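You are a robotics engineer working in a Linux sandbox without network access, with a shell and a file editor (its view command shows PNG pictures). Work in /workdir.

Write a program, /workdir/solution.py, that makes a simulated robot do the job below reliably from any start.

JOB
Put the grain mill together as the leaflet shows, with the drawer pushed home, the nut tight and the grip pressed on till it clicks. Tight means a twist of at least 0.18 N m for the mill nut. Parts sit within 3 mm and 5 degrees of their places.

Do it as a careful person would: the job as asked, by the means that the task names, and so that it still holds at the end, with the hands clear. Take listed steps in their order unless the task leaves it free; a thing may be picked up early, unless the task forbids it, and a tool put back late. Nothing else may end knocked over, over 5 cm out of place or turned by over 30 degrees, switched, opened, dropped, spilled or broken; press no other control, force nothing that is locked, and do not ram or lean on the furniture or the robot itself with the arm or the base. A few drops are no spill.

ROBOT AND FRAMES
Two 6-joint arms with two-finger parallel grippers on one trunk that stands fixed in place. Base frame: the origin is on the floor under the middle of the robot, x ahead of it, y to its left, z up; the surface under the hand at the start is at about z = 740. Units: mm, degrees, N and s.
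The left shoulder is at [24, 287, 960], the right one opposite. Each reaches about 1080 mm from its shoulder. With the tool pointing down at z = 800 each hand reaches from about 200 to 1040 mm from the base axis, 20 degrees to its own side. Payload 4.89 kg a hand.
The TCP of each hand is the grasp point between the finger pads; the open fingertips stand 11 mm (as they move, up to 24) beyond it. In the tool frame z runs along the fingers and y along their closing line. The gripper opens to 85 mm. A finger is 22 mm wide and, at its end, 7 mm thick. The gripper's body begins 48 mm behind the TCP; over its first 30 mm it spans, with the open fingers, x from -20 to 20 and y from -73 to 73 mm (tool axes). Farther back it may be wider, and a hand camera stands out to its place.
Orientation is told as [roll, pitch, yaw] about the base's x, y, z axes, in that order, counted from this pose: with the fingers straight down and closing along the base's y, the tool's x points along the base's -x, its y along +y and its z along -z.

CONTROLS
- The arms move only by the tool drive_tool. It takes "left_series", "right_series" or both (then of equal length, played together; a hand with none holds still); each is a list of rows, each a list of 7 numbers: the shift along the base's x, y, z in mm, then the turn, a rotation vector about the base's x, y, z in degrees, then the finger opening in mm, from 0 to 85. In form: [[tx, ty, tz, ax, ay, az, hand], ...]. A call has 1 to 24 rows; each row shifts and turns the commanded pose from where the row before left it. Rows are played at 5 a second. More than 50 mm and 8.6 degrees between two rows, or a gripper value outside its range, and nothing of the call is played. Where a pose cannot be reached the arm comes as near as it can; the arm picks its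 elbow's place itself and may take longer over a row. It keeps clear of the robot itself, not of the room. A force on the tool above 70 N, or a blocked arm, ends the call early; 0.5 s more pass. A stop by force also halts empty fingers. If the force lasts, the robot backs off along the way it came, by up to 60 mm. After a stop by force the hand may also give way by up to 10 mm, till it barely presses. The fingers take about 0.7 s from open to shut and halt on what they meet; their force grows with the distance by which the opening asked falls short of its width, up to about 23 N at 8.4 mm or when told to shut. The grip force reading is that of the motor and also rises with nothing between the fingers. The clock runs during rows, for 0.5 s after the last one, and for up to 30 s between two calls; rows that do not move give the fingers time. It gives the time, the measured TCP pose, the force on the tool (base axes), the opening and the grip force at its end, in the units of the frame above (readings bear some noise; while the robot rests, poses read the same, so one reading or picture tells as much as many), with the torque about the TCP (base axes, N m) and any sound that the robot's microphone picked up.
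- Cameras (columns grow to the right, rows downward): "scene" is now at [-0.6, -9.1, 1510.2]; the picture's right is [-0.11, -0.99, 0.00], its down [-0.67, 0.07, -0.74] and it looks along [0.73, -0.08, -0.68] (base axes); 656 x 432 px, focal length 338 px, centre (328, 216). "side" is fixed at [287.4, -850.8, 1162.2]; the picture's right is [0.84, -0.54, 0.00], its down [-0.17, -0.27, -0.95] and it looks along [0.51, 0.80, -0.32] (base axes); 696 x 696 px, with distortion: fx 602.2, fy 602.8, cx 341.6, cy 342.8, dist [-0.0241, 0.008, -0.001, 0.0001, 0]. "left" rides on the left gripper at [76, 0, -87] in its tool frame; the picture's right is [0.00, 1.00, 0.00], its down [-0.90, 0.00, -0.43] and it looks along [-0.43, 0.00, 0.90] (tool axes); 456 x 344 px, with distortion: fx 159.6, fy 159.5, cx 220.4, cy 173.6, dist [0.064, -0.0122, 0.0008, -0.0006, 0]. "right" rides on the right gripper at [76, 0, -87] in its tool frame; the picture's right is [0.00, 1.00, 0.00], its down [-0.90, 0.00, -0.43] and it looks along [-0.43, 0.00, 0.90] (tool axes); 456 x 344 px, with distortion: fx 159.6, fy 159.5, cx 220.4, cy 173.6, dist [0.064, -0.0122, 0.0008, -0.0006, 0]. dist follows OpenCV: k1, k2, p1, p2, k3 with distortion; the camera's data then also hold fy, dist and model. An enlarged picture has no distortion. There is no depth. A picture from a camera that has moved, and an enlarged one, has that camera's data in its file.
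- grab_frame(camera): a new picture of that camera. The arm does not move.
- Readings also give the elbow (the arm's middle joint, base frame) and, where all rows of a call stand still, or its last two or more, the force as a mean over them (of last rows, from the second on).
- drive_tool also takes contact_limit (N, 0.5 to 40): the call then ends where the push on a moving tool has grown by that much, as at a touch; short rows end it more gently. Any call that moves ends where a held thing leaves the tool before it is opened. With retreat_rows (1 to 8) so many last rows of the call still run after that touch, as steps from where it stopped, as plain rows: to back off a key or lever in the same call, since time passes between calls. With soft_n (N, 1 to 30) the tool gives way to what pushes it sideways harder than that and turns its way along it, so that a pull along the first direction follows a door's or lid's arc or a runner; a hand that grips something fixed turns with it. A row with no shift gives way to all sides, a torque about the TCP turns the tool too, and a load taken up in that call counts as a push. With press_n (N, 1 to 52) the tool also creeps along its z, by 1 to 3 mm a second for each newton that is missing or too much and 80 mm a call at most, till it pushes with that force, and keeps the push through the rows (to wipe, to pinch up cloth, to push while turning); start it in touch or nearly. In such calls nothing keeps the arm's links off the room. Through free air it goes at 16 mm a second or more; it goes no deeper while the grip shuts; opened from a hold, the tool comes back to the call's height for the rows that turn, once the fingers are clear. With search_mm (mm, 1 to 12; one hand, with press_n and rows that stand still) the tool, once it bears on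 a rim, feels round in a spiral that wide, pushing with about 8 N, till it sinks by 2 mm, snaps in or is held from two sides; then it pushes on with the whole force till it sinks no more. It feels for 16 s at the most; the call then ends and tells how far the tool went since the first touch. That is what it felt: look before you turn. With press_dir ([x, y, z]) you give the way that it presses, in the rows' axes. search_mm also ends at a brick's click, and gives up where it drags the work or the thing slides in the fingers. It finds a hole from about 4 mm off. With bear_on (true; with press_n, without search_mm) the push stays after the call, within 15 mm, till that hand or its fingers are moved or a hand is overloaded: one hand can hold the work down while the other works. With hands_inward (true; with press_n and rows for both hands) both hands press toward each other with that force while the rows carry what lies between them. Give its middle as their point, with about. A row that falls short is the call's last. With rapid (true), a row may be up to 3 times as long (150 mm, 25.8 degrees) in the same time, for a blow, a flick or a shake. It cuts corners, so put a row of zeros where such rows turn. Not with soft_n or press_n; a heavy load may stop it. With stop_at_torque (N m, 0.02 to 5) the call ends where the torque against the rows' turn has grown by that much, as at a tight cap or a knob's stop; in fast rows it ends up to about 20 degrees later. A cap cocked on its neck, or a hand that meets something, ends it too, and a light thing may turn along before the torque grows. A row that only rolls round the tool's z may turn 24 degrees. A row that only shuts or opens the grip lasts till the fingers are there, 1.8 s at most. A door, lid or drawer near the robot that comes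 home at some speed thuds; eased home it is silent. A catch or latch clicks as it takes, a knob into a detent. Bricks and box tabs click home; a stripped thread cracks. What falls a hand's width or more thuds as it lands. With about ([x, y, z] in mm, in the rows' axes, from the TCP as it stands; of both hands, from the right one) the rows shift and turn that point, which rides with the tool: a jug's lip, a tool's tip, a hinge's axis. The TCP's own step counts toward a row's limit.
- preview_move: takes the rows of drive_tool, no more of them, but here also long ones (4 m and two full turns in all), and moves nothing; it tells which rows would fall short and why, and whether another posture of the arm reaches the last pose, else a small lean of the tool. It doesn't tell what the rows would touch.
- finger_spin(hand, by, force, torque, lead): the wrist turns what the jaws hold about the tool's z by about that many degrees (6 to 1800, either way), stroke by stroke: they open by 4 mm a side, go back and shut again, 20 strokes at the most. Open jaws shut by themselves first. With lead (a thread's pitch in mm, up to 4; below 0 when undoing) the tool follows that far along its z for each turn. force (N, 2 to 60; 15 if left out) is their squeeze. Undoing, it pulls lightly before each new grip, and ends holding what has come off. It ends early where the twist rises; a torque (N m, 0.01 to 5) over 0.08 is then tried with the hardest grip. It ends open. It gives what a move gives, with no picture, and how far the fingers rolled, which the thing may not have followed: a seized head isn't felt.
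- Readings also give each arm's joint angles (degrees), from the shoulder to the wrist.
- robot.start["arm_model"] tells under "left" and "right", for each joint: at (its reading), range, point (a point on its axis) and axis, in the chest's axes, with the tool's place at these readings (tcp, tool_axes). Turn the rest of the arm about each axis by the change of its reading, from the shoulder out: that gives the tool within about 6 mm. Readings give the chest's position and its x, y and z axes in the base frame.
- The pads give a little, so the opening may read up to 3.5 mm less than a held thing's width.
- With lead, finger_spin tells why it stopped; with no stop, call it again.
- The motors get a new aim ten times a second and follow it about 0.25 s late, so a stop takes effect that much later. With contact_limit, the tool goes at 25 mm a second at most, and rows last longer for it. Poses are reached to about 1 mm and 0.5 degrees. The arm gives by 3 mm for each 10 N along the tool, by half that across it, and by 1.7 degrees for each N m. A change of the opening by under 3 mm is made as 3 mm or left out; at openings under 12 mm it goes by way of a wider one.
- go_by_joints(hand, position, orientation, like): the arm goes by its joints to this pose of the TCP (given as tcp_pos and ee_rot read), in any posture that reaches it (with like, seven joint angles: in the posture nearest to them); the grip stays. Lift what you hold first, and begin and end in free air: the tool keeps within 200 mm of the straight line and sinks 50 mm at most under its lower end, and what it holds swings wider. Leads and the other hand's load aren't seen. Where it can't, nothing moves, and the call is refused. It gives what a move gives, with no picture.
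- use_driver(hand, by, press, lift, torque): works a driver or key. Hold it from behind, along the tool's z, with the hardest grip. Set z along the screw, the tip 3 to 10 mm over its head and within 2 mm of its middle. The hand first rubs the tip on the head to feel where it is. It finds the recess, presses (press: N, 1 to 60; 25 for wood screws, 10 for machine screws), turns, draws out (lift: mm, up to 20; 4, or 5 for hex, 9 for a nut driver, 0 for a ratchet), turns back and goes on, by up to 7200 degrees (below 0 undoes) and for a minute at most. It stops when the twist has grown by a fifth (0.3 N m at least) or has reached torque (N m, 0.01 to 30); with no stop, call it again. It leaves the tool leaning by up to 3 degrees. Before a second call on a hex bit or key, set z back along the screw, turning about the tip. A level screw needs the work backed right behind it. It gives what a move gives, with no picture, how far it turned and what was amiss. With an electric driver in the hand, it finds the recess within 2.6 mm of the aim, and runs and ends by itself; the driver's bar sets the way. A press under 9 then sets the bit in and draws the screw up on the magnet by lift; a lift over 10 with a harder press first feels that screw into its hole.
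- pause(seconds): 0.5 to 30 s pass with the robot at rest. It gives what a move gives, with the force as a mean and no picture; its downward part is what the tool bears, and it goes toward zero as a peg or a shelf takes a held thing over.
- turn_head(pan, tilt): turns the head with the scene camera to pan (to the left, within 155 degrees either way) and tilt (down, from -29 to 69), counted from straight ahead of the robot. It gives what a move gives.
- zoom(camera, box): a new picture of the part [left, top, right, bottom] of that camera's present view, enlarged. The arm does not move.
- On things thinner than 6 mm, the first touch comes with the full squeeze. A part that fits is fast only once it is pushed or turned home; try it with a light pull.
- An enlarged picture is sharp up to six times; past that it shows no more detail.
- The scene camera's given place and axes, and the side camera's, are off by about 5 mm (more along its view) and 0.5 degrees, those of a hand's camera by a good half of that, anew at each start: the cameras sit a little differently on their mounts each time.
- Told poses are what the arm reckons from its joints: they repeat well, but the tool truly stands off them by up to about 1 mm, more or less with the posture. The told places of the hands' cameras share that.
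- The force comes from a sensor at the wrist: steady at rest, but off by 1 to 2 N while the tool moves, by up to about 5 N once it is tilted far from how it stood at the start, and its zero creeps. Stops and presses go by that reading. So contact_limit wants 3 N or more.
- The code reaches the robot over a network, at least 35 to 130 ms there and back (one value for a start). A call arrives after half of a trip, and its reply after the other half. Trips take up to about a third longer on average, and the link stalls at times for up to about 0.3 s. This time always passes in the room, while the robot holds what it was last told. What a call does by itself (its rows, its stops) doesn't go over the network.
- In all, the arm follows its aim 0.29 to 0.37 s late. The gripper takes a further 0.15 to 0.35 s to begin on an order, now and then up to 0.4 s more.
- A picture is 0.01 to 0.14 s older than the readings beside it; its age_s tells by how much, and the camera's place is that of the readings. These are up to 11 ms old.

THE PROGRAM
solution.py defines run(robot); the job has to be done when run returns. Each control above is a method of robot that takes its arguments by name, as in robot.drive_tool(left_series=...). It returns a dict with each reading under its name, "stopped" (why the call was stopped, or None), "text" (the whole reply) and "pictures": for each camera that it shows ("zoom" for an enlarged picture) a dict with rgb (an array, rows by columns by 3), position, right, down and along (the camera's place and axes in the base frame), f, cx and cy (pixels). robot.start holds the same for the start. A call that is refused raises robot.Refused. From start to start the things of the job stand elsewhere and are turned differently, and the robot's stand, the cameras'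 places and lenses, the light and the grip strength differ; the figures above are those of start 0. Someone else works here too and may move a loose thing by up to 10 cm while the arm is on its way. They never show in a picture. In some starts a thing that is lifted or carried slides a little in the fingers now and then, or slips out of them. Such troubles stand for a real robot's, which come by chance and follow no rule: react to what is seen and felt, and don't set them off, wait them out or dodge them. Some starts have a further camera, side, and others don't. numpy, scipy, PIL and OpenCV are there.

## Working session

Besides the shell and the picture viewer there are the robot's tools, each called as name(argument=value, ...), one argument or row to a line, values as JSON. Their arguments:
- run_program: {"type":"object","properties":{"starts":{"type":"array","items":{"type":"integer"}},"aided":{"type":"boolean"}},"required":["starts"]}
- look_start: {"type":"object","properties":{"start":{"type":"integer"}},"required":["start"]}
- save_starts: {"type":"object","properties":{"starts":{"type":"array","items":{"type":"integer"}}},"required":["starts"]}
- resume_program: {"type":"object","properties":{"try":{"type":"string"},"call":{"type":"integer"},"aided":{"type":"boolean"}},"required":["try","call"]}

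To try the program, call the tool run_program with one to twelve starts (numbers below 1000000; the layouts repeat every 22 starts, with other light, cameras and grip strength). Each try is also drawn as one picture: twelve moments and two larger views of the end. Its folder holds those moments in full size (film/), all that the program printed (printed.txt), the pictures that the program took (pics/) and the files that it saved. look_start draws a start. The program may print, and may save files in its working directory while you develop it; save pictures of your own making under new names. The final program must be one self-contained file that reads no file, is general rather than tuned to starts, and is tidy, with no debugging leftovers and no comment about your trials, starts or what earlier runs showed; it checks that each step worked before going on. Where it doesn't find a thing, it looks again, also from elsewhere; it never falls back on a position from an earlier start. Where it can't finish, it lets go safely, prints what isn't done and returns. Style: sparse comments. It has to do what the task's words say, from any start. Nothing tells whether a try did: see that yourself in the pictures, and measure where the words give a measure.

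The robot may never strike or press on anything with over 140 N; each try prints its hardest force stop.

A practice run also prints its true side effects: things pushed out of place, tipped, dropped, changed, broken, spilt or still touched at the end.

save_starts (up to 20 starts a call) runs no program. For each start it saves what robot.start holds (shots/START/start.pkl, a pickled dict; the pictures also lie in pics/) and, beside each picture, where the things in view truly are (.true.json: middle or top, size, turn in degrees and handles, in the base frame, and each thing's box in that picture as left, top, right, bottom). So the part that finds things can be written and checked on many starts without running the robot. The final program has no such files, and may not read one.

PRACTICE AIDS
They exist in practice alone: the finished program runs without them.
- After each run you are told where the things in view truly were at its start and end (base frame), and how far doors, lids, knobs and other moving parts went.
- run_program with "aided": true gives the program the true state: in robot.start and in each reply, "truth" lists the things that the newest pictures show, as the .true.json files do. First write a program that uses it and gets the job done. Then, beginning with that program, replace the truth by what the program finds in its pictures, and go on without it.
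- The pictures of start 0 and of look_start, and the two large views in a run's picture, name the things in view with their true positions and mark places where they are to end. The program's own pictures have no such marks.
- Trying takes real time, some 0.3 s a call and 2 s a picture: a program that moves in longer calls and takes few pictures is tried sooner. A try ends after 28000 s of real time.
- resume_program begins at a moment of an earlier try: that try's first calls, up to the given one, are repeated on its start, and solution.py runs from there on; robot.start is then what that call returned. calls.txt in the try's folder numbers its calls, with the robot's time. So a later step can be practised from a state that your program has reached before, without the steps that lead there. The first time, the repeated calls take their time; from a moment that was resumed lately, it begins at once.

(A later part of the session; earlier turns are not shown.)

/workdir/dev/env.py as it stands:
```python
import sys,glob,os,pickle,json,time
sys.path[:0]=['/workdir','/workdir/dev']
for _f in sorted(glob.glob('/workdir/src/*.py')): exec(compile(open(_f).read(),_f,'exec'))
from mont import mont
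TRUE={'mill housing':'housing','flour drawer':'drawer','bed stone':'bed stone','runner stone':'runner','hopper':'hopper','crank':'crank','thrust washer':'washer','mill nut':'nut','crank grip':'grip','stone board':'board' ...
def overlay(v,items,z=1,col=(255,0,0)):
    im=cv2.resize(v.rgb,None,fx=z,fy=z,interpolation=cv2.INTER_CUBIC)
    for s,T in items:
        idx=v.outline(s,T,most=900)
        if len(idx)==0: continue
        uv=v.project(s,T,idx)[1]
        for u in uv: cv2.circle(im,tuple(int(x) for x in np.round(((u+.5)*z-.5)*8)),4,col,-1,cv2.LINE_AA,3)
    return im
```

```bash
cd /workdir; cat src/h_job.py; cat dev/harness.py
```

```text
# ---------------------------------------------------------------- the job

SEATS = {'drawer': shift(0, -49.3, 13.5), 'bed stone': shift(z=84), 'runner': shift(z=104.5), 'hopper': shift(z=81),
         'crank': shift(z=180.2), 'washer': shift(z=188.2), 'nut': shift(z=192), 'grip': shift(CRANK_THROW, 0, 188.2)}
PERIOD = {'bed stone': 180, 'runner': 60, 'crank': 360}
# How far above its seat a part may be when the fingers leave it.
SHORT_OF_SEAT = {'washer': 9.0, 'nut': 9.5, 'grip': 12.0}
DRAWER_AJAR = 24.0
PITCH = 1.5
TIGHT = 0.18
TRIES = 5


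class Assembler(Worker):
    def draw_near(self):
        """Slides the housing by its shaft to where both hands can work on it from above."""
        mill, relief = self.poses['housing'], self.relief('housing')
        boards = [T[0, 3] for name, T in self.poses.items() if name.startswith('board')]
        wanted = np.clip(min(boards, default=mill[0, 3]) - 200, 620, 690) - mill[0, 3]
        if wanted > -40:
            return
        rim = apply(mill, [(x, y, 4) for x, y in rounded_square(84.7, 18)])
        rim = np.concatenate([np.linspace(a, b, 12) for a, b in zip(rim, np.roll(rim, 1, 0))])
        moves = [np.array([wanted * share, side, 0]) for share in (1, 0.8, 0.6, 0.4) for side in range(-60, 61, 10)]
        rooms = [relief.room(np.vstack(rim + np.linspace(0.15, 1, 12)[:, None, None] * move), 0) for move in moves]
        move, room = max(zip(moves, rooms), key=lambda r: (r[1] >= 5, -r[0][0], r[1], -abs(mill[1, 3] + r[0][1]) - 2 * abs(r[0][1])))
        log('move', move, room)  # DEV
        grasps = [g._replace(cost=g.cost + 12 * (1 - abs(unit(move) @ (mill @ g.frame)[:3, 1]))) for g in SHAFT_GRASPS]
        hand, grasp = self.plan('housing', Way(grasps, np.array([shift(*move) @ mill]), -move / 2))
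        if hand is None or room < 2:
            return
        hand.set_fingers(grasp.opening)
        hand.travel(mill @ grasp.frame @ shift(z=-70))
        if fit(SHAPES['housing'], mill, hand.view_of(apply(mill, SHAPES['housing'].cloud)), (2, 2, 1, 0.02, 0.02, 1),
               (2, 1.2, 0.8), self.things('housing'))[1] < SEEN:
            raise Setback('the housing is not where it was')
        self.close_on(hand, 'housing', grasp)
        start = hand.pose
        hand.feel(move, 32, 5)
        self.note('housing', shift(*hand.pose[:3, 3] - start[:3, 3]) @ mill)
        hand.withdraw(grasp.opening, 70)
        self.measure(hand, 'housing', shift(z=60) @ hand.pose, apply(self.poses['housing'], SHAFT_TIP.cloud))

    def seat(self, name):
        mill = self.poses['housing']
        if name == 'crank':
            return mill @ SEATS[name] @ turn('z', wrap(twist_between(mill, self.poses['runner'])[2], 60))
        if name == 'grip':
            return mill @ turn('z', twist_between(mill, self.poses['crank'])[2]) @ SEATS[name]
        return mill @ SEATS[name]

    def way_in(self, name):
        seat = self.seat(name)
        if name == 'drawer':
            return Way(GRASPS[name], np.array([seat @ shift(y=-DRAWER_AJAR)]), seat[:3, 1] * (DRAWER_AJAR - 105))
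        ends = np.array([seat @ turn('z', a) for a in range(0, 360, PERIOD.get(name, 20))])
        return Way(GRASPS[name], ends, UP * (self.tip_height(name) + 25 - seat[2, 3]))

    def tip_height(self, name):
        """The height of the shaft's or pin's tip that the part has to pass."""
        return self.poses['crank'][2, 3] + PIN_TIP.high[2] if name == 'grip' else self.poses['housing'][2, 3] + SHAFT_TOP

    def bring(self, name):
        """Gets a part into a hand, in a grasp from which it can be fitted."""
        if name not in self.poses:
            raise Setback(f'the {name} is not to be seen')
        for attempt in range(6):
            hand = self.take(name, self.way_in(name), slot=name == 'bed stone')
            if hand:
                return hand
            if attempt % 2:
                self.set_aside(name)
        raise Setback(f'no grasp suits the {name}')

    def measure(self, hand, name, pose, focus):
        """Measures the housing, or the crank on it, from two places near a pose; returns close views of the focus."""
        shape, known = SHAPES[name], self.poses[name]
        offsets = [o + UP * 12 for radius in (40, 75) for o in ring(radius, 8)]
        stances = self.stances_near(hand, pose, focus[::max(1, len(focus) // 20)], self.things(), offsets)
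        if not stances:
            raise Setback(f'there is no room to look at the {name}')

        def merit(pair):
            (sight, first), (other_sight, second) = pair
            return (sight + other_sight + min(distance(first, second), 90) / 150
                    - distance(first, hand.pose) / 3000 - distance(second, pose) / 500)

        wide, close = [], []
        for _, T in max(itertools.product(stances, stances), key=merit):
            hand.travel(T)
            wide += hand.view_of(apply(known, shape.cloud))
            close += hand.view_of(focus, 16)
        arguments = wide, (5, 5, 0.7, 0.03, 0.03, 3), (4, 3, 2, 1.2, 0.7), self.things(name)
        found, share = fit(shape, known, *arguments)
        if share < 0.6:
            found, share = best_fit(shape, [found] + [known @ turn('z', a) for a in (-12, 12, -24, 24)], *arguments)
        log('mill', name, round(share, 2), (found[:3, 3] - known[:3, 3]).round(1), round(twist_between(known, found)[2], 1), err(name, found))  # DEV
        snap('mill', wide + close, [(shape, found)])  # DEV
        if share < SEEN:
            raise Setback(f'the {name} is not where it was')
        self.note(name, found)
        return close

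    def present(self, hand):
        """Carries the held part before its place and measures both; returns the pose in which the part is to end."""
        name, way = hand.holds, self.way_in(hand.holds)
        k, rise = self.best_end(hand, way), UP * (30 if name == 'drawer' else 0)
        base, tip = ('crank', PIN_TIP) if name == 'grip' else ('housing', SHAFT_TIP)
        focus = [(x, -50, z) for x in (-44, 44) for z in (15, 40, 68)] if name == 'drawer' else tip.cloud
        views = self.measure(hand, base, shift(*way.back + rise) @ way.ends[k] @ inverse(hand.hold), apply(self.poses[base], focus))
        end = self.way_in(name).ends[k]
        if name == 'crank':
            starts = [self.poses['runner'] @ turn('z', a) for a in (0, -10, 10, -20, 20, 30)]
            found, share = best_fit(HEX, starts, views, (1, 1, 0.5, 0.01, 0.01, 4), (1.2, 0.7, 0.4), self.things())
            log('hex', round(share, 2), round(twist_between(self.poses['runner'], found)[2], 1), err('runner', found))  # DEV
            snap('hex', views, [(HEX, found)])  # DEV
            self.poses['runner'] = self.poses['runner'] @ turn('z', twist_between(self.poses['runner'], found)[2])
            end = self.seat(name)
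        if name != 'drawer':
            found, share = fit(tip, self.poses[base], views, (1.5, 1.5, 0.7, 0.01, 0.01, 0.01), (1.2, 0.7, 0.4, 0.25), self.things(base))
            log('tip', round(share, 2), (found - self.poses[base])[:3, 3].round(2))  # DEV
            if share > SEEN:
                self.note(base, found)
                end[:3, 3] = apply(found, (CRANK_THROW, 0, 8) if name == 'grip' else SEATS[name][:3, 3])
        hand.travel(shift(*way.back + rise) @ end @ inverse(hand.hold))
        self.check_load(hand)
        return end

    def confirm(self, hand, name, end):
        """Looks whether a part that was let go sits as meant, and notes it as fitted."""
        shape, self.poses[name], meant = SHAPES[name], end, inverse(self.poses['housing']) @ end
        points = apply(end, shape.cloud[shape.cloud[:, 1] < 0] if name == 'drawer' else shape.cloud)
        views = self.measure(hand, 'housing', shift(z=20) @ hand.pose, points)
        end = self.poses['housing'] @ meant
        if name == 'drawer':
            starts, spread = [end @ shift(y=-y) for y in (0, 5, 10, 15, 20)], (1, 3, 0.01, 0.01, 0.01, 1)
        else:
            starts = [shift(z=4) @ end] + [end @ turn('z', a) for a in ((0, -8, 8) if name == 'crank' else (0,))]
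            spread = (1.5, 1.5, 2, 1, 1, 0.01 if name in ROUND else 4)
        found, share = best_fit(shape, starts, views, spread, (2, 1.2, 0.7, 0.5), self.things(name), end[:3, :3])
        off, tilt = (inverse(end) @ found)[:3, 3], angle_between(found[:3, 2], UP)
        log('confirm', name, round(share, 2), off.round(1), round(tilt, 1), round(twist_between(end, found)[2], 1), err(name, found))  # DEV
        snap('confirm_' + name, views, [(shape, found)])  # DEV
        if share < SEEN or np.linalg.norm(off) > 3 or tilt > 4.5:
            self.poses[name] = found
            raise Setback(f'the {name} does not sit in its place')
        self.poses[name] = end @ turn('z', twist_between(end, found)[2])
        self.fitted.append(name)

    def engaged(self, name):
        """Whether a part is already in its opening, on its thread or on its pin."""
        if name not in self.poses:
            return False
        off = inverse(self.seat(name)) @ self.poses[name]
        return (np.abs(off[:3, 3]) < ((5, 45, 5) if name == 'drawer' else (5, 5, 14))).all() and off[2, 2] > 0.97

    def fit_drawer(self):
        if not self.engaged('drawer'):
            self.slide_in(self.bring('drawer'))
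        self.push_drawer()

    def slide_in(self, hand):
        for _ in range(3):
            end, back = self.present(hand), self.way_in('drawer').back
            goal = shift(z=2.2) @ end @ inverse(hand.hold)
            hand.settle(shift(*back) @ goal)
            hand.feel(-back, 5, 3)
            if distance(hand.pose, goal) < 12:
                hand.slide(UP * -1.5)
                return self.let_go(hand, 8)
            hand.follow([shift(*back) @ goal], 10)
        raise Setback('the drawer does not slide in')

    def push_with(self, pushes, back, but):
        """The hand and the pose, of those given, in which shut fingers push most easily, coming from `back`."""
        relief = self.relief(*but)
        costs = [hand.strain(pushes, relief, [0]) + hand.strain(shift(*back) @ pushes, relief, [0]) + hand.parked
                 + np.nan_to_num(np.abs(hand.arm.joints(pushes) - hand.arm.joints(hand.pose))[:, 5]) / 300 for hand in self.hands]
        if np.isinf(np.min(costs)):
            raise Setback('there is no room to push')
        h, k = np.unravel_index(np.argmin(costs), np.shape(costs))
        self.hands[h].set_fingers(0)
        return self.hands[h], pushes[k]

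    def push_drawer(self):
        home = self.seat('drawer')
        back = home[:3, 1] * ((inverse(home) @ self.poses['drawer'])[1, 3] - 12)
        pushes = np.array([home @ shift(0, -38, 21) @ turn('x', lean) @ turn('z', a) @ DOWN @ shift(z=-fingertip(0))
                           for a in (90, -90) for lean in (0, 20)])
        hand, push = self.push_with(pushes[::2] if len(self.fitted) < 3 else pushes[1::2], back, ['drawer'])
        hand.travel(shift(*back - push[:3, 2] * 45) @ push)
        hand.follow([shift(*back) @ push], 5, contact_limit=5)
        hand.feel(-back + home[:3, 1] * 6, 7, 1.5)
        log('pushed', (inverse(home) @ (hand.pose - push))[:3, 3].round(1))  # DEV
        hand.slide(home[:3, 1] * -15)
        hand.withdraw(60, 70)
        self.confirm(hand, 'drawer', home)

    def thread(self, hand, end):
        """Passes the held part over the shaft or pin and down to its seat; if that fails, lifts it off again."""
        name, goal = hand.holds, end @ inverse(hand.hold)
        above = shift(z=self.tip_height(name) + 4 - end[2, 3]) @ goal
        hand.settle(above)
        height, stalls = np.inf, 0
        while stalls < 2:
            before, height = height, hand.sink(goal[2, 3] - 3) - 3
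            log('bears', name, (hand.pose - goal)[:3, 3].round(1), hand.read('force'))  # DEV
            if height < SHORT_OF_SEAT.get(name, 2.0):
                return True
            stalls += before - height < 1.5
            if stalls and name == 'crank':
                hand.rows([np.r_[0, 0, 0, 0, 0, a] for a in [1.5] * 5 + [-1.5] * 10 + [1.5] * 5], press_n=3, press_dir=[0, 0, -1])
            if stalls < 2:
                hand.rows([np.zeros(6)], press_n=5, search_mm=3, press_dir=[0, 0, -1])
                hand.slide(UP * 1.5)
        hand.slide(UP * (above[2, 3] + 20 - hand.pose[2, 3]), 5)
        return False

    def set_on(self, name):
        """Brings a part and sets it on the shaft or pin; returns the hand that still holds it, and its seat."""
        hand = self.bring(name)
        for _ in range(2):
            end = self.present(hand)
            if self.thread(hand, end):
                return hand, end
        raise Setback(f'the {name} does not go on')

    def fit_on_shaft(self, name):
        hand, end = self.set_on(name)
        self.let_go(hand)
        self.confirm(hand, name, end)
        if name == 'crank':
            self.aim_crank()

    def aim_crank(self):
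        """Turns the crank by its pin until it points as on the leaflet."""
        for _ in range(4):
            goal = self.poses['housing'] @ SEATS['crank']
            spin = twist_between(self.poses['crank'], goal)[2]
            if abs(spin) < 2.5:
                return
            arc_of = [nudged(np.eye(4), np.r_[0, 0, 0, UP * a], goal[:3, 3]) for a in np.linspace(0, np.clip(spin, -60, 60), 13)[1:]]
            hand, grasp = self.plan('crank', Way(PIN_GRASPS, arc_of[-1:] @ self.poses['crank'], UP * 30))
            if hand is None:
                break
            hand.set_fingers(grasp.opening)
            hand.travel(self.poses['crank'] @ grasp.frame @ shift(z=-45))
            self.close_on(hand, 'crank', grasp)
            start = hand.pose
            hand.follow(arc_of @ start, 12, contact_limit=10)
            turned = self.poses['crank'] @ turn('z', twist_between(start, hand.pose)[2])
            hand.withdraw(grasp.opening)
            self.fitted.remove('crank')
            self.confirm(hand, 'crank', turned)
        raise Setback('the crank does not point as on the leaflet')

    def fit_nut(self):
        if self.engaged('nut'):
            hand, grasp = self.plan('nut', self.way_in('nut'))
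            if hand is None:
                raise Setback('the nut cannot be reached')
            hand.set_fingers(grasp.opening)
            self.measure(hand, 'housing', self.poses['nut'] @ grasp.frame @ shift(z=-45), apply(self.poses['nut'], SHAPES['nut'].cloud))
            self.poses['nut'] = self.seat('nut') @ shift(z=2)
            hand.travel(self.poses['nut'] @ grasp.frame @ shift(z=-45))
            self.close_on(hand, 'nut', grasp)
        else:
            hand, self.poses['nut'] = self.set_on('nut')
            hand.holds = None
        self.tighten(hand)
        self.confirm(hand, 'nut', self.seat('nut'))

    def tighten(self, hand):
        """Spins the nut down, then turns it on in small steps until the wrist reads a lasting twist."""
        seat, twists = self.seat('nut'), []
        for _ in range(6):
            stopped = self.call('finger_spin', hand=hand.side, by=720, lead=PITCH, torque=0.3)['stopped']
            hand.opening = hand.width
            log('spun', stopped, self.reading.get('fingers rolled'), (hand.pose - seat)[:3, 3].round(1), hand.read('ee_rot'))  # DEV
            if stopped:
                break
        for _ in range(4):
            grasps = np.array([seat @ g.frame for g in GRASPS['nut']])
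            roll = hand.arm.joints(grasps)[:, 5]
            hand.follow(hand.sweep(hand.pose, grasps[np.nanargmin(np.abs(roll) + grasps[:, 2, 3])], 45))
            zero = hand.read('moment')[2]
            hand.set_fingers(0)
            for _ in range(20):
                hand.rows([np.r_[0, 0, 0, 0, 0, -3.0]])
                twists.append(hand.read('moment')[2] - zero)
                if sum(t > 0.3 for t in twists) == 3:
                    break
            hand.set_fingers(46)
            log('twists', np.array(twists[-20:]).round(2))  # DEV
            if sum(t > 0.3 for t in twists) == 3:
                break
        hand.slide(UP * 40)
        if sorted(twists)[-3] < 1.25 * TIGHT:
            raise Setback('the nut is not tight')

    def fit_grip(self):
        if not self.engaged('grip'):
            hand, end = self.set_on('grip')
            self.sounds = ''
            self.let_go(hand)
        self.press_grip(self.seat('grip'))

    def press_grip(self, end):
        """Presses on the grip's top with shut fingers, harder and harder until it clicks."""
        pushes = np.array([end @ shift(z=SHAPES['grip'].high[2]) @ turn('z', a) @ DOWN @ shift(z=-fingertip(0)) for a in range(0, 360, 30)])
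        hand, push = self.push_with(pushes, UP * 40, ['grip'])
        hand.travel(shift(z=40) @ push)
        hand.settle(shift(z=SHORT_OF_SEAT['grip'] + 6) @ push)
        hand.feel(UP * -(SHORT_OF_SEAT['grip'] + 10), 4)
        for force in (10, 14, 18, 22, 27, 33, 40):
            if 'snap' in self.sounds or hand.pose[2, 3] < push[2, 3] - 14:
                break
            hand.rows([np.zeros(6)] * 10, press_n=force)
            log('press', force, (hand.pose - push)[:3, 3].round(1), hand.read('force'), self.sounds)  # DEV
        hand.slide(UP * 12, 3)
        hand.withdraw(60, 35)
        if 'snap' not in self.sounds:
            raise Setback('the grip did not click')
        self.confirm(hand, 'grip', end)

    def fit_part(self, name):
        special = {'drawer': self.fit_drawer, 'nut': self.fit_nut, 'grip': self.fit_grip}
        special[name]() if name in special else self.fit_on_shaft(name)

    def clear_hands(self):
        for hand in sorted(self.hands, key=lambda hand: hand.parked):
            if hand.holds:
                self.put_down(hand)
            hand.park()

    def persist(self, step, *arguments):
        """Does a step; after a setback it empties the hands, looks over the table again and starts the step anew."""
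        for attempt in range(TRIES):
            try:
                if attempt:
                    self.clear_hands()
                if attempt and step != self.survey:
                    self.survey()
                return step(*arguments)
            except Setback as setback:
                print(f'Setback: {setback}.')
                log('SETBACK', setback); save_state(self, 'setback'); snap('setback', min(self.hands, key=lambda h: h.parked).tiles(), [])  # DEV
        raise Setback('too many setbacks')

    def assemble(self):
        self.persist(self.survey)
        self.persist(self.draw_near)
        for name in PARTS:
            save_state(self, 'before_' + name.replace(' ', '_'))  # DEV
            self.persist(self.fit_part, name)
exec(open('/workdir/dev/env.py').read())
TRUTH={}; STATE={'n':0,'cell':None}
np.set_printoptions(suppress=True,precision=2,linewidth=200)
def log(*a):
    c=STATE['cell']; t=c.reading['time_s'] if c else 0
    with open('log.txt','a') as f: print(f'{t:6.1f}',*a,file=f)
def dump_view(v):
    return dict(pic=dict(rgb=v.rgb,f=v.f,cx=v.centre[0]-PIXEL_SHIFT,cy=v.centre[1]-PIXEL_SHIFT,position=v.told[:3,3],right=v.told[:3,0],down=v.told[:3,1],along=v.told[:3,2]),hand=v.camera,pose=v.blockers[0][1],w=[k for k,g in Gripper.made.items() if g.shape is v.blockers[0][0]][0],
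      load=[([k for k,s in SHAPES.items() if s is b[0]][0],b[1]) for b in v.blockers[1:]],mount=v.mounts[v.camera])
def snap(tag,views,items):
    STATE['n']+=1; f=f"snap_{STATE['n']:03d}_{tag.replace(' ','_')}"; c=STATE['cell']
    if not views: return
    ims=[cv2.resize(overlay(v,items),(456,344)) for v in views]; k=min(len(ims),4); ims+=[ims[0]*0]*(-len(ims)%k)
    cv2.imwrite(f+'.jpg',np.vstack([np.hstack(ims[i:i+k]) for i in range(0,len(ims),k)])[...,::-1],[cv2.IMWRITE_JPEG_QUALITY,92])
    pickle.dump(dict(views=[dump_view(v) for v in views],poses=dict(c.poses),fit=[T for _,T in items],truth=dict(TRUTH)),open(f+'.pkl','wb'))
def err(name,T):
    n=name.split(':')[0]; tr=[t for k,t in TRUTH.items() if TRUE.get(k)==n]
    if T is None or not tr: return ''
    P=apply(T,SHAPES[n].tris.reshape(-1,3)); m=apply(T,SHAPES[n].middle); t=min(tr,key=lambda t:np.linalg.norm(t['centre']-m))
    return f"ERR{(m-t['centre']).round(1)} yaw{wrap(heading(T[:3,0])-t['yaw']):.1f} t{t['tilt']}"
class Spy:
    def __init__(s,robot): s.r=robot; s.start=robot.start; s.Refused=robot.Refused; s.n=0; s.see(robot.start)
    def see(s,r):
        for t in r.get('truth',[]): TRUTH[t['name']]=t
    def __getattr__(s,name):
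        def f(**k):
            s.n+=1; r=getattr(s.r,name)(**k); s.see(r)
            if name not in('zoom','grab_frame'):
                with open('replies.txt','a') as o: print(s.n,name,{a:b for a,b in k.items() if 'series' not in a},r['text'].replace('\n','; ')[:1500],file=o)
            return r
        return f
def save_state(c,tag):
    c.call('pause',seconds=0.5)
    if tag=='setback': tag+=str(c.robot.n)
    pickle.dump(dict(poses=c.poses,fitted=c.fitted,mounts=c.mounts,unexplored=c.unexplored,truth=TRUTH,n=c.robot.n,start={k:c.robot.start[k] for k in('arm_model','chest position','pictures')},
      hands=[(h.opening,h.holds,h.hold,h.held_width) for h in c.hands],extra={k:v for k,v in c.__dict__.items() if k not in('robot','reading','hands','mounts','poses','fitted','unexplored','rounds')}),open(f'state_{tag}.pkl','wb'))
    log("STATE",tag,c.robot.n)
def make(robot,state=None):
    spy=Spy(robot)
    if state:
        S=pickle.load(open(state,'rb')); spy.start={**robot.start,**S['start']}; spy.n=S['n']
    c=Assembler(spy); c.reading=robot.start; STATE['cell']=c
    if state:
        c.poses,c.fitted,c.unexplored=S['poses'],S['fitted'],S['unexplored']; c.mounts.update(S['mounts']); TRUTH.update(S['truth']); c.__dict__.update(S['extra'])
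        for h,v in zip(c.hands,S['hands']): h.opening,h.holds,h.hold,h.held_width=v
    return c

def drive(c,first=None):
    import traceback
    try:
        if first is None: c.assemble()
        else:
            for n in PARTS[PARTS.index(first):]:
                save_state(c,'before_'+n.replace(' ','_')); c.persist(c.fit_part,n)
        c.clear_hands(); log('DONE'); print('DONE',c.reading['time_s'])
    except Exception as e:
        log(traceback.format_exc()); print('FAILED',repr(e)); save_state(c,'fail')
```

View /workdir/start0/pics/000_scene.png

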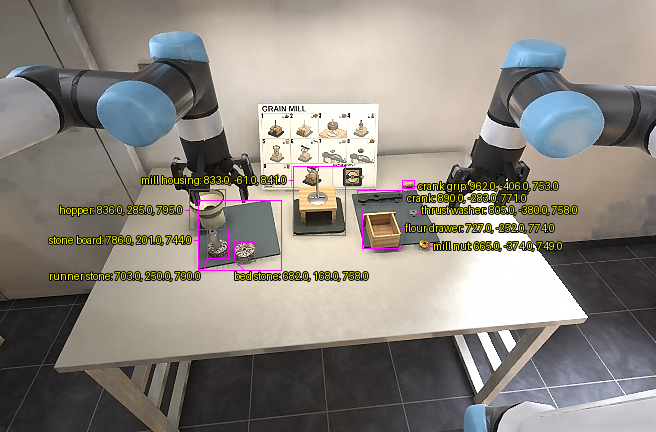

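```bash
cd /workdir; cat dev/env.py dev/sv.py dev/lg.sh dev/rp.py dev/t_level.py dev/t_find.py; ls runs | tail -12; nproc; free -g; du -sh runs
```

```text
import sys,glob,os,pickle,json,time
sys.path[:0]=['/workdir','/workdir/dev']
for _f in sorted(glob.glob('/workdir/src/*.py')): exec(compile(open(_f).read(),_f,'exec'))
from mont import mont
TRUE={'mill housing':'housing','flour drawer':'drawer','bed stone':'bed stone','runner stone':'runner','hopper':'hopper','crank':'crank','thrust washer':'washer','mill nut':'nut','crank grip':'grip','stone board':'board','crank board':'board','mill leaflet':'leaflet'}
def overlay(v,items,z=1,col=(255,0,0)):
    im=cv2.resize(v.rgb,None,fx=z,fy=z,interpolation=cv2.INTER_CUBIC)
    for s,T in items:
        idx=v.outline(s,T,most=900)
        if len(idx)==0: continue
        uv=v.project(s,T,idx)[1]
        for u in uv: cv2.circle(im,tuple(int(x) for x in np.round(((u+.5)*z-.5)*8)),4,col,-1,cv2.LINE_AA,3)
    return im
exec(open('/workdir/dev/env.py').read())
def load(run,s):
    S=pickle.load(open(f'/workdir/runs/{run}_start{s}/survey.pkl','rb')); m=S.get('mounts',{'left':np.eye(4),'right':np.eye(4)})
    V=[View(l['pic'],l['hand'],m,[(Gripper.at(l['w']).shape,l['pose'])]) for l in S['views']]
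    return S,V
def true_pose(t):
    n=TRUE[t['name']]; s=SHAPES[n]
    return shift(*t['centre'])@turn('z',t['yaw'])@shift(*-s.middle)
def load_snap(f):
    S=pickle.load(open(f,'rb')); V=[]
    for l in S['views']:
        V.append(View(l['pic'],l['hand'],{l['hand']:l['mount']},[(Gripper.at(l['w']).shape,l['pose'])]+[(SHAPES[k],T) for k,T in l['load']]))
    return S,V
#!/bin/bash
# lg.sh run start from-pattern [n]
grep -v -E "feel|^ *[0-9.]+ (still|tip|notch)|^ +[A-Za-z~^]|^<run" /workdir/runs/$1_start$2/log.txt | awk -v p="$3" 'f||$0~p{f=1;print}' | cut -c1-${5:-150} | head -${4:-60}
import re,sys
f,a,b=sys.argv[1],float(sys.argv[2]),float(sys.argv[3])
for l in open(f):
    m=re.search(r'time_s: ([\d.]+)',l)
    if not m or not a<=float(m.group(1))<=b: continue
    o=l.split(' time_s')[0][:70]+' t'+m.group(1)
    for s in('left','right'):
        g=lambda k:re.search(s+'_'+k+r': ([^;]+)',l).group(1)
        p=eval(g('tcp_pos'))
        if abs(p[0]-420)+abs(abs(p[1])-540)>20: o+=f" {s[0]} {g('tcp_pos')} {g('ee_rot')} F{g('force')} w{g('grip_width')}"
    print(o)
exec(open('/workdir/dev/sv.py').read())
for f in sorted(glob.glob('runs/024_start*/snap_*study_*.pkl')):
    name=f.split('study_')[1][:-4].replace('_',' ')
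    if name=='grip': continue
    S,V=load_snap(f)
    if len(V)!=2: continue
    t=[t for k,t in S['truth'].items() if TRUE.get(k)==name][0]
    shape=SHAPES[name]; T=S['fit'][0]; others=[(shape_of(k),P) for k,P in S['poses'].items() if k!=name]
    free,a=fit(shape,T,V,(4,4,3,4,4,0.01 if name in ROUND else 5),(1.2,0.7,0.5),others,T[:3,:3])
    tilt=angle_between(free[:3,2],UP)
    L=nudged(free,np.r_[0,0,0,unit(np.cross(free[:3,2],UP))*tilt],apply(free,shape.middle))
    calm,b=fit(shape,L,V,(4,4,3,0.01,0.01,0.01 if name in ROUND else 5),(3,2,1.2,0.7,0.5),others)
    extra=''
    if name=='nut':
        F=calm@shift(z=10.6)@turn('x',180)@shift(z=-10.6)
        extra='flip %.2f'%fit(shape,F,V,(4,4,3,0.01,0.01,0.01),(3,2,1.2,0.7,0.5),others)[1]
    if name=='bed stone':
        def lines(*offsets):
            line = [(x, y, 20) for x in np.linspace(9, 24, 12) for y in offsets]
            return np.concatenate([apply(turn('z', a), line) for a in range(0, 360, 30)])
        poses = np.array([calm @ turn('z', a) for a in np.arange(-15, 15, 0.5)])
        c = np.mean([shade(v, placed(poses, lines(3.6, 6.1))).mean(1) - shade(v, placed(poses, lines(4.5, 5.2))).mean(1) for v in V],0)
        extra='furrow %.3f %.3f'%(c.max(),c.min())
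    if tilt>1.5 or t['tilt'] not in(0,180) or extra: print(f[9:15],name,'true',t['tilt'],'free %.1f %.2f calm %.2f'%(tilt,a,b),(apply(calm,shape.middle)-t['centre']).round(1),extra)
exec(open('/workdir/dev/sv.py').read())
run=sys.argv[1]
for s in [int(a) for a in sys.argv[2:]]:
    S,V=load(run,s); t0=time.time(); O=[Overview(V[i:i+4]) for i in range(0,16,4)]
    c=Cell.__new__(Cell); c.poses={'housing':S['housing']}; line=[]
    c.poses['housing']=true_pose(S['truth']['mill housing'])
    for key in ('board:1','board:2','leaflet','hopper','drawer','runner','bed stone','rests','crank','nut','grip','washer'):
        n=key.split(':')[0]; t=time.time(); sc=c.find(key,O)
        if key not in c.poses: line.append(f'{key}:NONE {sc:.2f}'); continue
        T=c.poses[key]; m=apply(T,SHAPES[n].middle)
        tr=[t_ for k,t_ in S['truth'].items() if TRUE.get(k)==n or (n=='rests' and k=='crank board')]
        if not tr: continue
        t_=min(tr,key=lambda t:np.linalg.norm(t['centre']-m))
        if n in('board','rests'): m=np.r_[T[:2,3],t_['centre'][2]]
        e=np.linalg.norm(t_['centre']-m)
        ey=wrap(heading(T[:3,0])-t_['yaw'],180 if n=='board' else 360) if n in('board','leaflet','drawer','crank','rests') else 0
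        line.append(f"{key[:4]} {sc:.2f}"+(f" BAD{np.round(m-t_['centre']).astype(int)}{ey:.0f}" if e>4.5 or abs(ey)>5 else ''))
    print(s,f'{time.time()-t0:.0f}s','|'.join(line),flush=True)
    pickle.dump(c.poses,open(f'/workdir/dev/found_{s}.pkl','wb'))
021_start0
022_start0
023_start1
023_start2
023_start3
023_start4
024_start0
024_start1
024_start2
024_start3
024_start4
024_start5
2
               total        used        free      shared  buff/cache   available
Mem:               3           0           3           0           0           3
Swap:              0           0           0
2.1G	runs
```

```bash
cd /workdir; grep -h -o -i "stopped[^;]*" runs/024_start*/replies.txt | sed 's/[0-9.]\+/N/g' | sort | uniq -c | sort -rn | head -20; grep -h -i "left the" runs/024_start*/replies.txt | head -3 | cut -c1-900; grep -H -E "SETBACK|HEARD" runs/024_start*/log.txt | cut -c1-140
```

```text
    103 stopped in row N (right hand): the force on the tool changed by as much as was asked
     37 stopped in row N (left hand): the force on the tool changed by as much as was asked
      4 stopped in row N (right hand): the held thing left the tool
      3 stopped: the twist at the wrist rose to the torque asked for
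      2 stopped in row N (right hand): it sank and bears again, or is held from two sides
      2 stopped in row N (left hand): the held thing left the tool
242 drive_tool {} time_s: 421.3; left_tcp_pos: [420.0, 540.1, 1089.5]; left_ee_rot: [0.0, 0.2, 0.0]; left_force: [0.1, -0.4, -0.2]; left_moment: [0.06, 0.01, 0.01]; left_grip_width: 18.0; left_grip_force: 0.1; left_joint angles: [-39.0, -18.5, 0.0, 113.1, 94.5, 90.1, -39.0]; left_elbow: [-39.7, 330.0, 1363.0]; right_tcp_pos: [570.7, 279.4, 846.9]; right_ee_rot: [0.3, -0.1, 39.8]; right_force: [0.8, 0.6, 0.6]; right_moment: [-0.12, 0.1, 0.01]; right_grip_width: 0.0; right_grip_force: 26.3; right_joint angles: [44.9, 60.8, 0.0, 40.8, 101.7, 89.7, 5.1]; right_elbow: [318.1, -153.0, 1167.0]; right joints allow a turn about the tool's z of: [170.0, -180.0]; chest position: [-0.0, 0.0, 960.0]; chest axes: [[1.0, 0.0, 0.0001], [0.0, 1.0, 0.0], [-0.0001, 0.0, 1.0]]; head pan, tilt: [5.3, 41.9]; heard: thud; stopped in row 6 (right hand): the held thing left the tool; the commanded pose is now th
445 drive_tool {} time_s: 686.1; left_tcp_pos: [419.5, 540.0, 1090.0]; left_ee_rot: [-0.1, 0.1, -0.1]; left_force: [-0.2, -0.2, 0.1]; left_moment: [0.02, -0.03, 0.0]; left_grip_width: 18.0; left_grip_force: 0.1; left_joint angles: [-39.2, -18.6, 0.0, 113.0, 94.2, 90.0, -39.3]; left_elbow: [-41.1, 328.9, 1363.2]; right_tcp_pos: [628.7, -141.5, 904.3]; right_ee_rot: [3.8, -2.1, 33.9]; right_force: [0.3, 0.3, -0.2]; right_moment: [-0.08, -0.02, 0.01]; right_grip_width: 0.0; right_grip_force: 27.9; right_joint angles: [12.2, 24.5, 0.0, 96.5, 121.5, 85.7, -21.8]; right_elbow: [231.1, -376.0, 1346.8]; right joints allow a turn about the tool's z of: [190.0, -150.0]; chest position: [0.2, 0.0, 960.0]; chest axes: [[1.0, 0.0, -0.0001], [0.0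, 1.0, 0.0001], [0.0001, -0.0001, 1.0]]; head pan, tilt: [5.3, 41.9]; heard: thud; stopped in row 9 (right hand): the held thing left the tool; the commanded 
78 drive_tool {} time_s: 153.3; left_tcp_pos: [786.0, -13.7, 831.5]; left_ee_rot: [-0.2, 0.2, -24.2]; left_force: [-0.5, -0.6, -0.1]; left_moment: [0.09, -0.08, -0.01]; left_grip_width: 0.0; left_grip_force: 23.0; left_joint angles: [21.7, 57.9, 0.0, 48.6, 106.3, 89.8, -2.5]; left_elbow: [392.1, 280.9, 1186.0]; right_tcp_pos: [420.7, -540.0, 1089.7]; right_ee_rot: [0.1, -0.1, 0.1]; right_force: [0.2, -0.9, -0.5]; right_moment: [0.13, 0.03, -0.01]; right_grip_width: 85.2; right_grip_force: 0.1; right_joint angles: [-39.1, -18.5, 0.0, 113.1, 94.5, 89.9, -39.2]; right_elbow: [-41.1, -328.9, 1363.2]; left joints allow a turn about the tool's z of: [170.0, -170.0]; chest position: [-0.2, -0.2, 960.1]; chest axes: [[1.0, 0.0, 0.0], [0.0, 1.0, 0.0], [0.0, 0.0, 1.0]]; head pan, tilt: [20.3, 44.0]; stopped in row 5 (left hand): the held thing left the tool; the commanded pose is now the measured 
runs/024_start0/log.txt: 258.1 SETBACK the bed stone is not where it was
runs/024_start0/log.txt: 553.4 SETBACK the fingers did not close on the washer
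runs/024_start0/log.txt: 726.0 SETBACK no grasp suits the nut
runs/024_start0/log.txt: 845.2 SETBACK no grasp suits the nut
runs/024_start0/log.txt: 963.5 SETBACK no grasp suits the nut
runs/024_start0/log.txt:1080.5 SETBACK no grasp suits the nut
runs/024_start0/log.txt:1197.1 SETBACK no grasp suits the nut
runs/024_start1/log.txt: 421.3 HEARD thud
runs/024_start1/log.txt: 421.3 SETBACK the washer slipped out of the fingers
runs/024_start1/log.txt: 642.5 SETBACK no grasp suits the nut
runs/024_start1/log.txt: 686.1 HEARD thud
runs/024_start1/log.txt: 686.1 SETBACK the nut slipped out of the fingers
runs/024_start1/log.txt:1011.6 HEARD snap
runs/024_start2/log.txt: 153.3 SETBACK the drawer slipped out of the fingers
runs/024_start2/log.txt: 191.4 SETBACK the drawer is not where it was
runs/024_start2/log.txt: 247.3 SETBACK stopped in row 1 (right hand): the held thing left the tool; the commanded pose is now the measured o
runs/024_start2/log.txt: 255.3 SETBACK the drawer slipped out of the fingers
runs/024_start2/log.txt: 552.7 SETBACK the hopper slipped out of the fingers
runs/024_start2/log.txt: 563.5 SETBACK the arm did not get through: stopped in row 16 (left hand): the held thing left the tool; the command
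runs/024_start2/log.txt: 569.4 HEARD thud, thud
runs/024_start2/log.txt: 584.0 SETBACK the hopper is not to be seen
runs/024_start2/log.txt: 616.3 SETBACK the hopper is not to be seen
runs/024_start2/log.txt: 642.2 SETBACK the hopper is not to be seen
runs/024_start3/log.txt: 491.1 HEARD thud
runs/024_start3/log.txt: 491.1 SETBACK the washer slipped out of the fingers
runs/024_start3/log.txt: 864.5 HEARD snap
runs/024_start4/log.txt: 516.3 SETBACK the fingers did not close on the washer
runs/024_start4/log.txt: 567.1 SETBACK the fingers did not close on the washer
runs/024_start4/log.txt: 605.5 SETBACK the washer is not where it was
runs/024_start4/log.txt: 981.8 HEARD snap
runs/024_start5/log.txt: 481.3 SETBACK the crank does not sit in its place
runs/024_start5/log.txt: 605.4 SETBACK the fingers did not close on the washer
runs/024_start5/log.txt: 653.2 SETBACK the fingers did not close on the washer
runs/024_start5/log.txt: 690.8 SETBACK the washer is not where it was
runs/024_start5/log.txt: 838.3 SETBACK no grasp suits the washer
runs/024_start5/log.txt: 961.9 SETBACK no grasp suits the washer
```

```bash
cd /workdir; grep -H -E " load " runs/024_start*/log.txt | cut -c6-150; grep -h -E "closed" runs/024_start*/log.txt | awk '{print $3,$4,$5}' | sort | tr '\n' ';'
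```

```text
024_start0/log.txt: 186.0 load drawer 0.74 [-0.37  1.01  0.47] [ 0.2 -0.1  0.1] ERR[-0.4  0.4 -0.1] yaw-0.0 t1
024_start0/log.txt: 334.1 load bed stone 0.88 [-0.22 -1.23 -0.32] [-0.5 -0.  -0.5] ERR[-1.8 -0.1  0.2] yaw0.8 t1
024_start0/log.txt: 395.4 load runner 0.74 [ 0.35 -1.03 -0.69] [ 0.1 -0.3  0.1] ERR[-0.6 -1.3  1.6] yaw59.7 t0
024_start0/log.txt: 452.9 load hopper 0.71 [-2.58  1.13  1.17] [-1.3  0.7 -0. ] ERR[-0.1 -1.2  1.8] yaw-41.4 t2
024_start0/log.txt: 514.2 load crank 0.83 [ 0.06 -1.65 -0.24] [ 0.3 -0.1  0.4] ERR[-1.5 -0.2  0.5] yaw-0.5 t0
024_start0/log.txt: 609.2 load washer 0.87 [-0.18  0.29  0.28] [ 0.2  1.2 -0. ] ERR[-1.7 -0.   0.2] yaw90.8 t1
024_start1/log.txt: 169.1 load drawer 0.77 [-0.07  0.46  5.75] [ 0.5  0.4 -0.2] ERR[ 1.2 -1.5  1.3] yaw0.6 t1
024_start1/log.txt: 247.7 load bed stone 0.87 [ 0.64 -0.8  -1.24] [ 0.1 -0.3 -0.1] ERR[ 0.8 -2.8  1.1] yaw-179.0 t0
024_start1/log.txt: 316.2 load runner 0.73 [ 1.18  0.43 -0.14] [-0.5  0.1 -0.2] ERR[-0.1  2.   1.4] yaw120.0 t1
024_start1/log.txt: 364.9 load hopper 0.7 [ 0.52 -0.79  0.57] [ 0.6  0.4 -0. ] ERR[0.4 1.7 1.2] yaw6.8 t1
024_start1/log.txt: 486.6 load crank 0.79 [ 1.61 -0.22 -0.43] [0.4 0.1 0.2] ERR[ 0.3 -2.1  2.2] yaw0.7 t0
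024_start1/log.txt: 540.9 load washer 0.86 [-0.26 -1.22 -0.83] [-0.1 -0.3  0. ] ERR[ 1.  -1.2  0.9] yaw88.4 t0
024_start1/log.txt: 769.3 load nut 0.75 [-0.15  0.1  -0.04] [-0.7 -0.2  0. ] ERR[ 0.5 -1.5  0.9] yaw128.0 t4
024_start1/log.txt: 979.1 load grip 0.91 [-0.3  -0.28  0.97] [ 0.2 -0.3  0.2] ERR[ 0.1 -0.1  0.8] yaw163.7 t1
024_start2/log.txt: 244.9 load drawer 0.52 [4.43 1.5  7.4 ] [-2.   0.9  1.1] ERR[-0.2  1.9  6.4] yaw-1.8 t8
024_start2/log.txt: 314.5 load drawer 0.69 [-0.43 -0.73  0.04] [-0.2  0.2  0.2] ERR[1.5 1.  0.3] yaw-0.2 t0
024_start2/log.txt: 404.6 load bed stone 0.73 [-2.22  0.92  1.59] [0.3 2.2 0.3] ERR[ 1.4 -1.1  0.2] yaw179.8 t4
024_start2/log.txt: 462.2 load runner 0.7 [ 0.12  0.41 -0.24] [-0.1 -0.2  0.6] ERR[1.1 0.2 1.7] yaw120.6 t0
024_start2/log.txt: 516.9 load hopper 0.66 [-0.12 -0.68  0.87] [0.9 0.2 0. ] ERR[ 0.9 -0.1  1. ] yaw106.2 t1
024_start3/log.txt: 167.6 load drawer 0.76 [-0.97 -1.39  0.06] [-0.3  0.   0. ] ERR[ 0.6 -1.4  0.5] yaw-0.3 t0
024_start3/log.txt: 257.9 load bed stone 0.83 [-0.75  0.97 -1.  ] [0.1 0.4 0.1] ERR[-0.  -1.7  0.6] yaw1.1 t0
024_start3/log.txt: 318.4 load runner 0.77 [ 0.59  0.85 -0.87] [ 0.  -0.  -1.4] ERR[-0.2  1.1  2.2] yaw118.8 t0
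024_start3/log.txt: 378.5 load hopper 0.74 [ 1.35 -0.46  0.09] [ 0.5 -0.1  0. ] ERR[0.7 1.  1.6] yaw-34.5 t0
024_start3/log.txt: 443.3 load crank 0.81 [-1.25  0.11  0.73] [-4.5  0.3  1.7] ERR[ 0.7 -0.4  0.9] yaw-0.1 t5
024_start3/log.txt: 551.2 load washer 0.82 [-0.02 -1.38 -0.  ] [-0.2  0.   0. ] ERR[ 1.4 -0.4 -1. ] yaw67.8 t180
024_start3/log.txt: 596.7 load nut 0.74 [-0.3  -1.08  0.7 ] [-0.8  3.1  0. ] ERR[ 0.5 -0.5 -0.5] yaw34.8 t3
024_start3/log.txt: 828.1 load grip 0.86 [-0.12 -0.98 -0.7 ] [-0.4 -0.7  1.8] ERR[ 0.7 -1.6  0.8] yaw-164.0 t3
024_start4/log.txt: 176.3 load drawer 0.77 [0.04 0.82 0.8 ] [-0.   0.1 -0.2] ERR[-0.8 -1.7  0.7] yaw0.0 t1
024_start4/log.txt: 265.6 load bed stone 0.83 [0.42 0.59 1.13] [0.1 0.1 0.1] ERR[-0.8 -0.9  1.2] yaw0.7 t0
024_start4/log.txt: 326.0 load runner 0.71 [ 0.38 -0.07  0.27] [ 0.2 -0.5  0.4] ERR[-0.4  0.3  2.2] yaw120.7 t0
024_start4/log.txt: 387.6 load hopper 0.71 [ 0.32 -1.05  0.82] [ 0.7 -0.8  0. ] ERR[-0.3  0.7  2. ] yaw9.5 t1
024_start4/log.txt: 449.7 load crank 0.83 [ 0.34 -0.17 -0.41] [-0.  -0.6  0.4] ERR[-0.1 -0.6  1.6] yaw0.3 t0
024_start4/log.txt: 665.7 load washer 0.89 [ 2.07 -0.12  0.73] [-0.1 -0.6  0. ] ERR[-0.2 -1.7  1.7] yaw113.5 t3
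024_start4/log.txt: 716.2 load nut 0.74 [-0.53  0.02  0.49] [-0.3  2.5  0. ] ERR[-0.2 -1.3 -0.3] yaw-20.7 t0
024_start4/log.txt: 944.3 load grip 0.91 [-0.53 -0.39 -0.31] [-0.2 -0.1 -0.3] ERR[ 1.  -1.6 -0.1] yaw-165.9 t1
024_start5/log.txt: 186.2 load drawer 0.74 [1.88 1.03 0.02] [0.4 0.  0.1] ERR[0.8 1.3 0.4] yaw-0.0 t0
024_start5/log.txt: 274.2 load bed stone 0.8 [-0.44  0.56 -1.24] [ 0.4 -0.3  0.3] ERR[-1.3  0.2  3.1] yaw-178.5 t0
024_start5/log.txt: 334.7 load runner 0.75 [ 0.57  0.71 -0.33] [-0.1 -0.3 -0.1] ERR[-0.8 -1.1  2.4] yaw120.5 t0
024_start5/log.txt: 391.0 load hopper 0.71 [0.15 2.1  1.42] [-1.1  0.2  0. ] ERR[-0.6 -0.8  2. ] yaw-59.2 t1
024_start5/log.txt: 453.1 load crank 0.74 [ 0.17 -0.93 -0.2 ] [0.6 0.  0.1] ERR[0.4 0.4 0.5] yaw-0.0 t0
024_start5/log.txt: 540.9 load crank 0.74 [ 0.52  0.99 -0.93] [-0.8 -0.5  0.7] ERR[0.6 0.9 0.5] yaw-0.1 t1
bed stone 56.0;bed stone 56.1;bed stone 56.8;bed stone 58.0;bed stone 58.0;bed stone 58.1;crank 33.2 23.2;crank 33.2 25.6;crank 33.3 27.5;crank 33.7 27.2;crank 34.0 34.5;crank 34.0 37.6;crank 8.1 25.9;crank 8.1 27.9;drawer 8.0 28.5;drawer 8.0 28.6;drawer 8.0 28.9;drawer 8.0 34.9;drawer 8.0 38.1;drawer 8.1 22.7;drawer 8.1 25.7;drawer 8.1 28.2;grip 28.7 34.5;grip 28.7 35.0;grip 28.7 35.0;grip 28.8 22.1;grip 28.8 22.3;grip 28.8 22.6;grip 28.8 22.8;grip 28.8 22.8;grip 28.8 22.9;grip 28.8 25.9;grip 28.8 37.8;grip 29.1 22.5;grip 29.1 22.5;grip 29.1 22.6;grip 29.1 22.7;grip 29.1 22.8;grip 29.1 23.0;grip 29.1 23.0;grip 29.1 23.0;grip 29.1 23.1;grip 29.2 34.9;hopper 3.7 19.9;hopper 4.4 25.6;hopper 4.4 32.3;hopper 4.8 26.7;hopper 4.8 36.2;hopper 5.3 24.0;housing 8.0 28.8;housing 8.0 35.2;housing 8.0 37.6;housing 8.1 23.0;housing 8.1 25.9;housing 8.1 28.1;nut 27.5 34.7;nut 27.8 28.0;nut 27.8 28.2;nut 28.1 27.6;nut 28.1 27.7;nut 28.1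 28.4;nut 28.1 34.6;nut 28.8 37.7;nut 29.2 27.5;nut 29.4 25.8;nut 30.8 34.7;runner 23.2 38.2;runner 23.6 23.0;runner 23.6 25.7;runner 23.6 34.2;runner 24.0 29.1;runner 24.1 28.0;washer 0.0 13.3;washer 0.0 16.1;washer 0.0 17.2;washer 23.9 25.8;washer 25.1 22.9;washer 25.6 38.2;washer 26.0 35.1;washer 26.0 35.2;washer 26.0 37.9;washer 30.7 27.8;washer 8.1 28.0;
```

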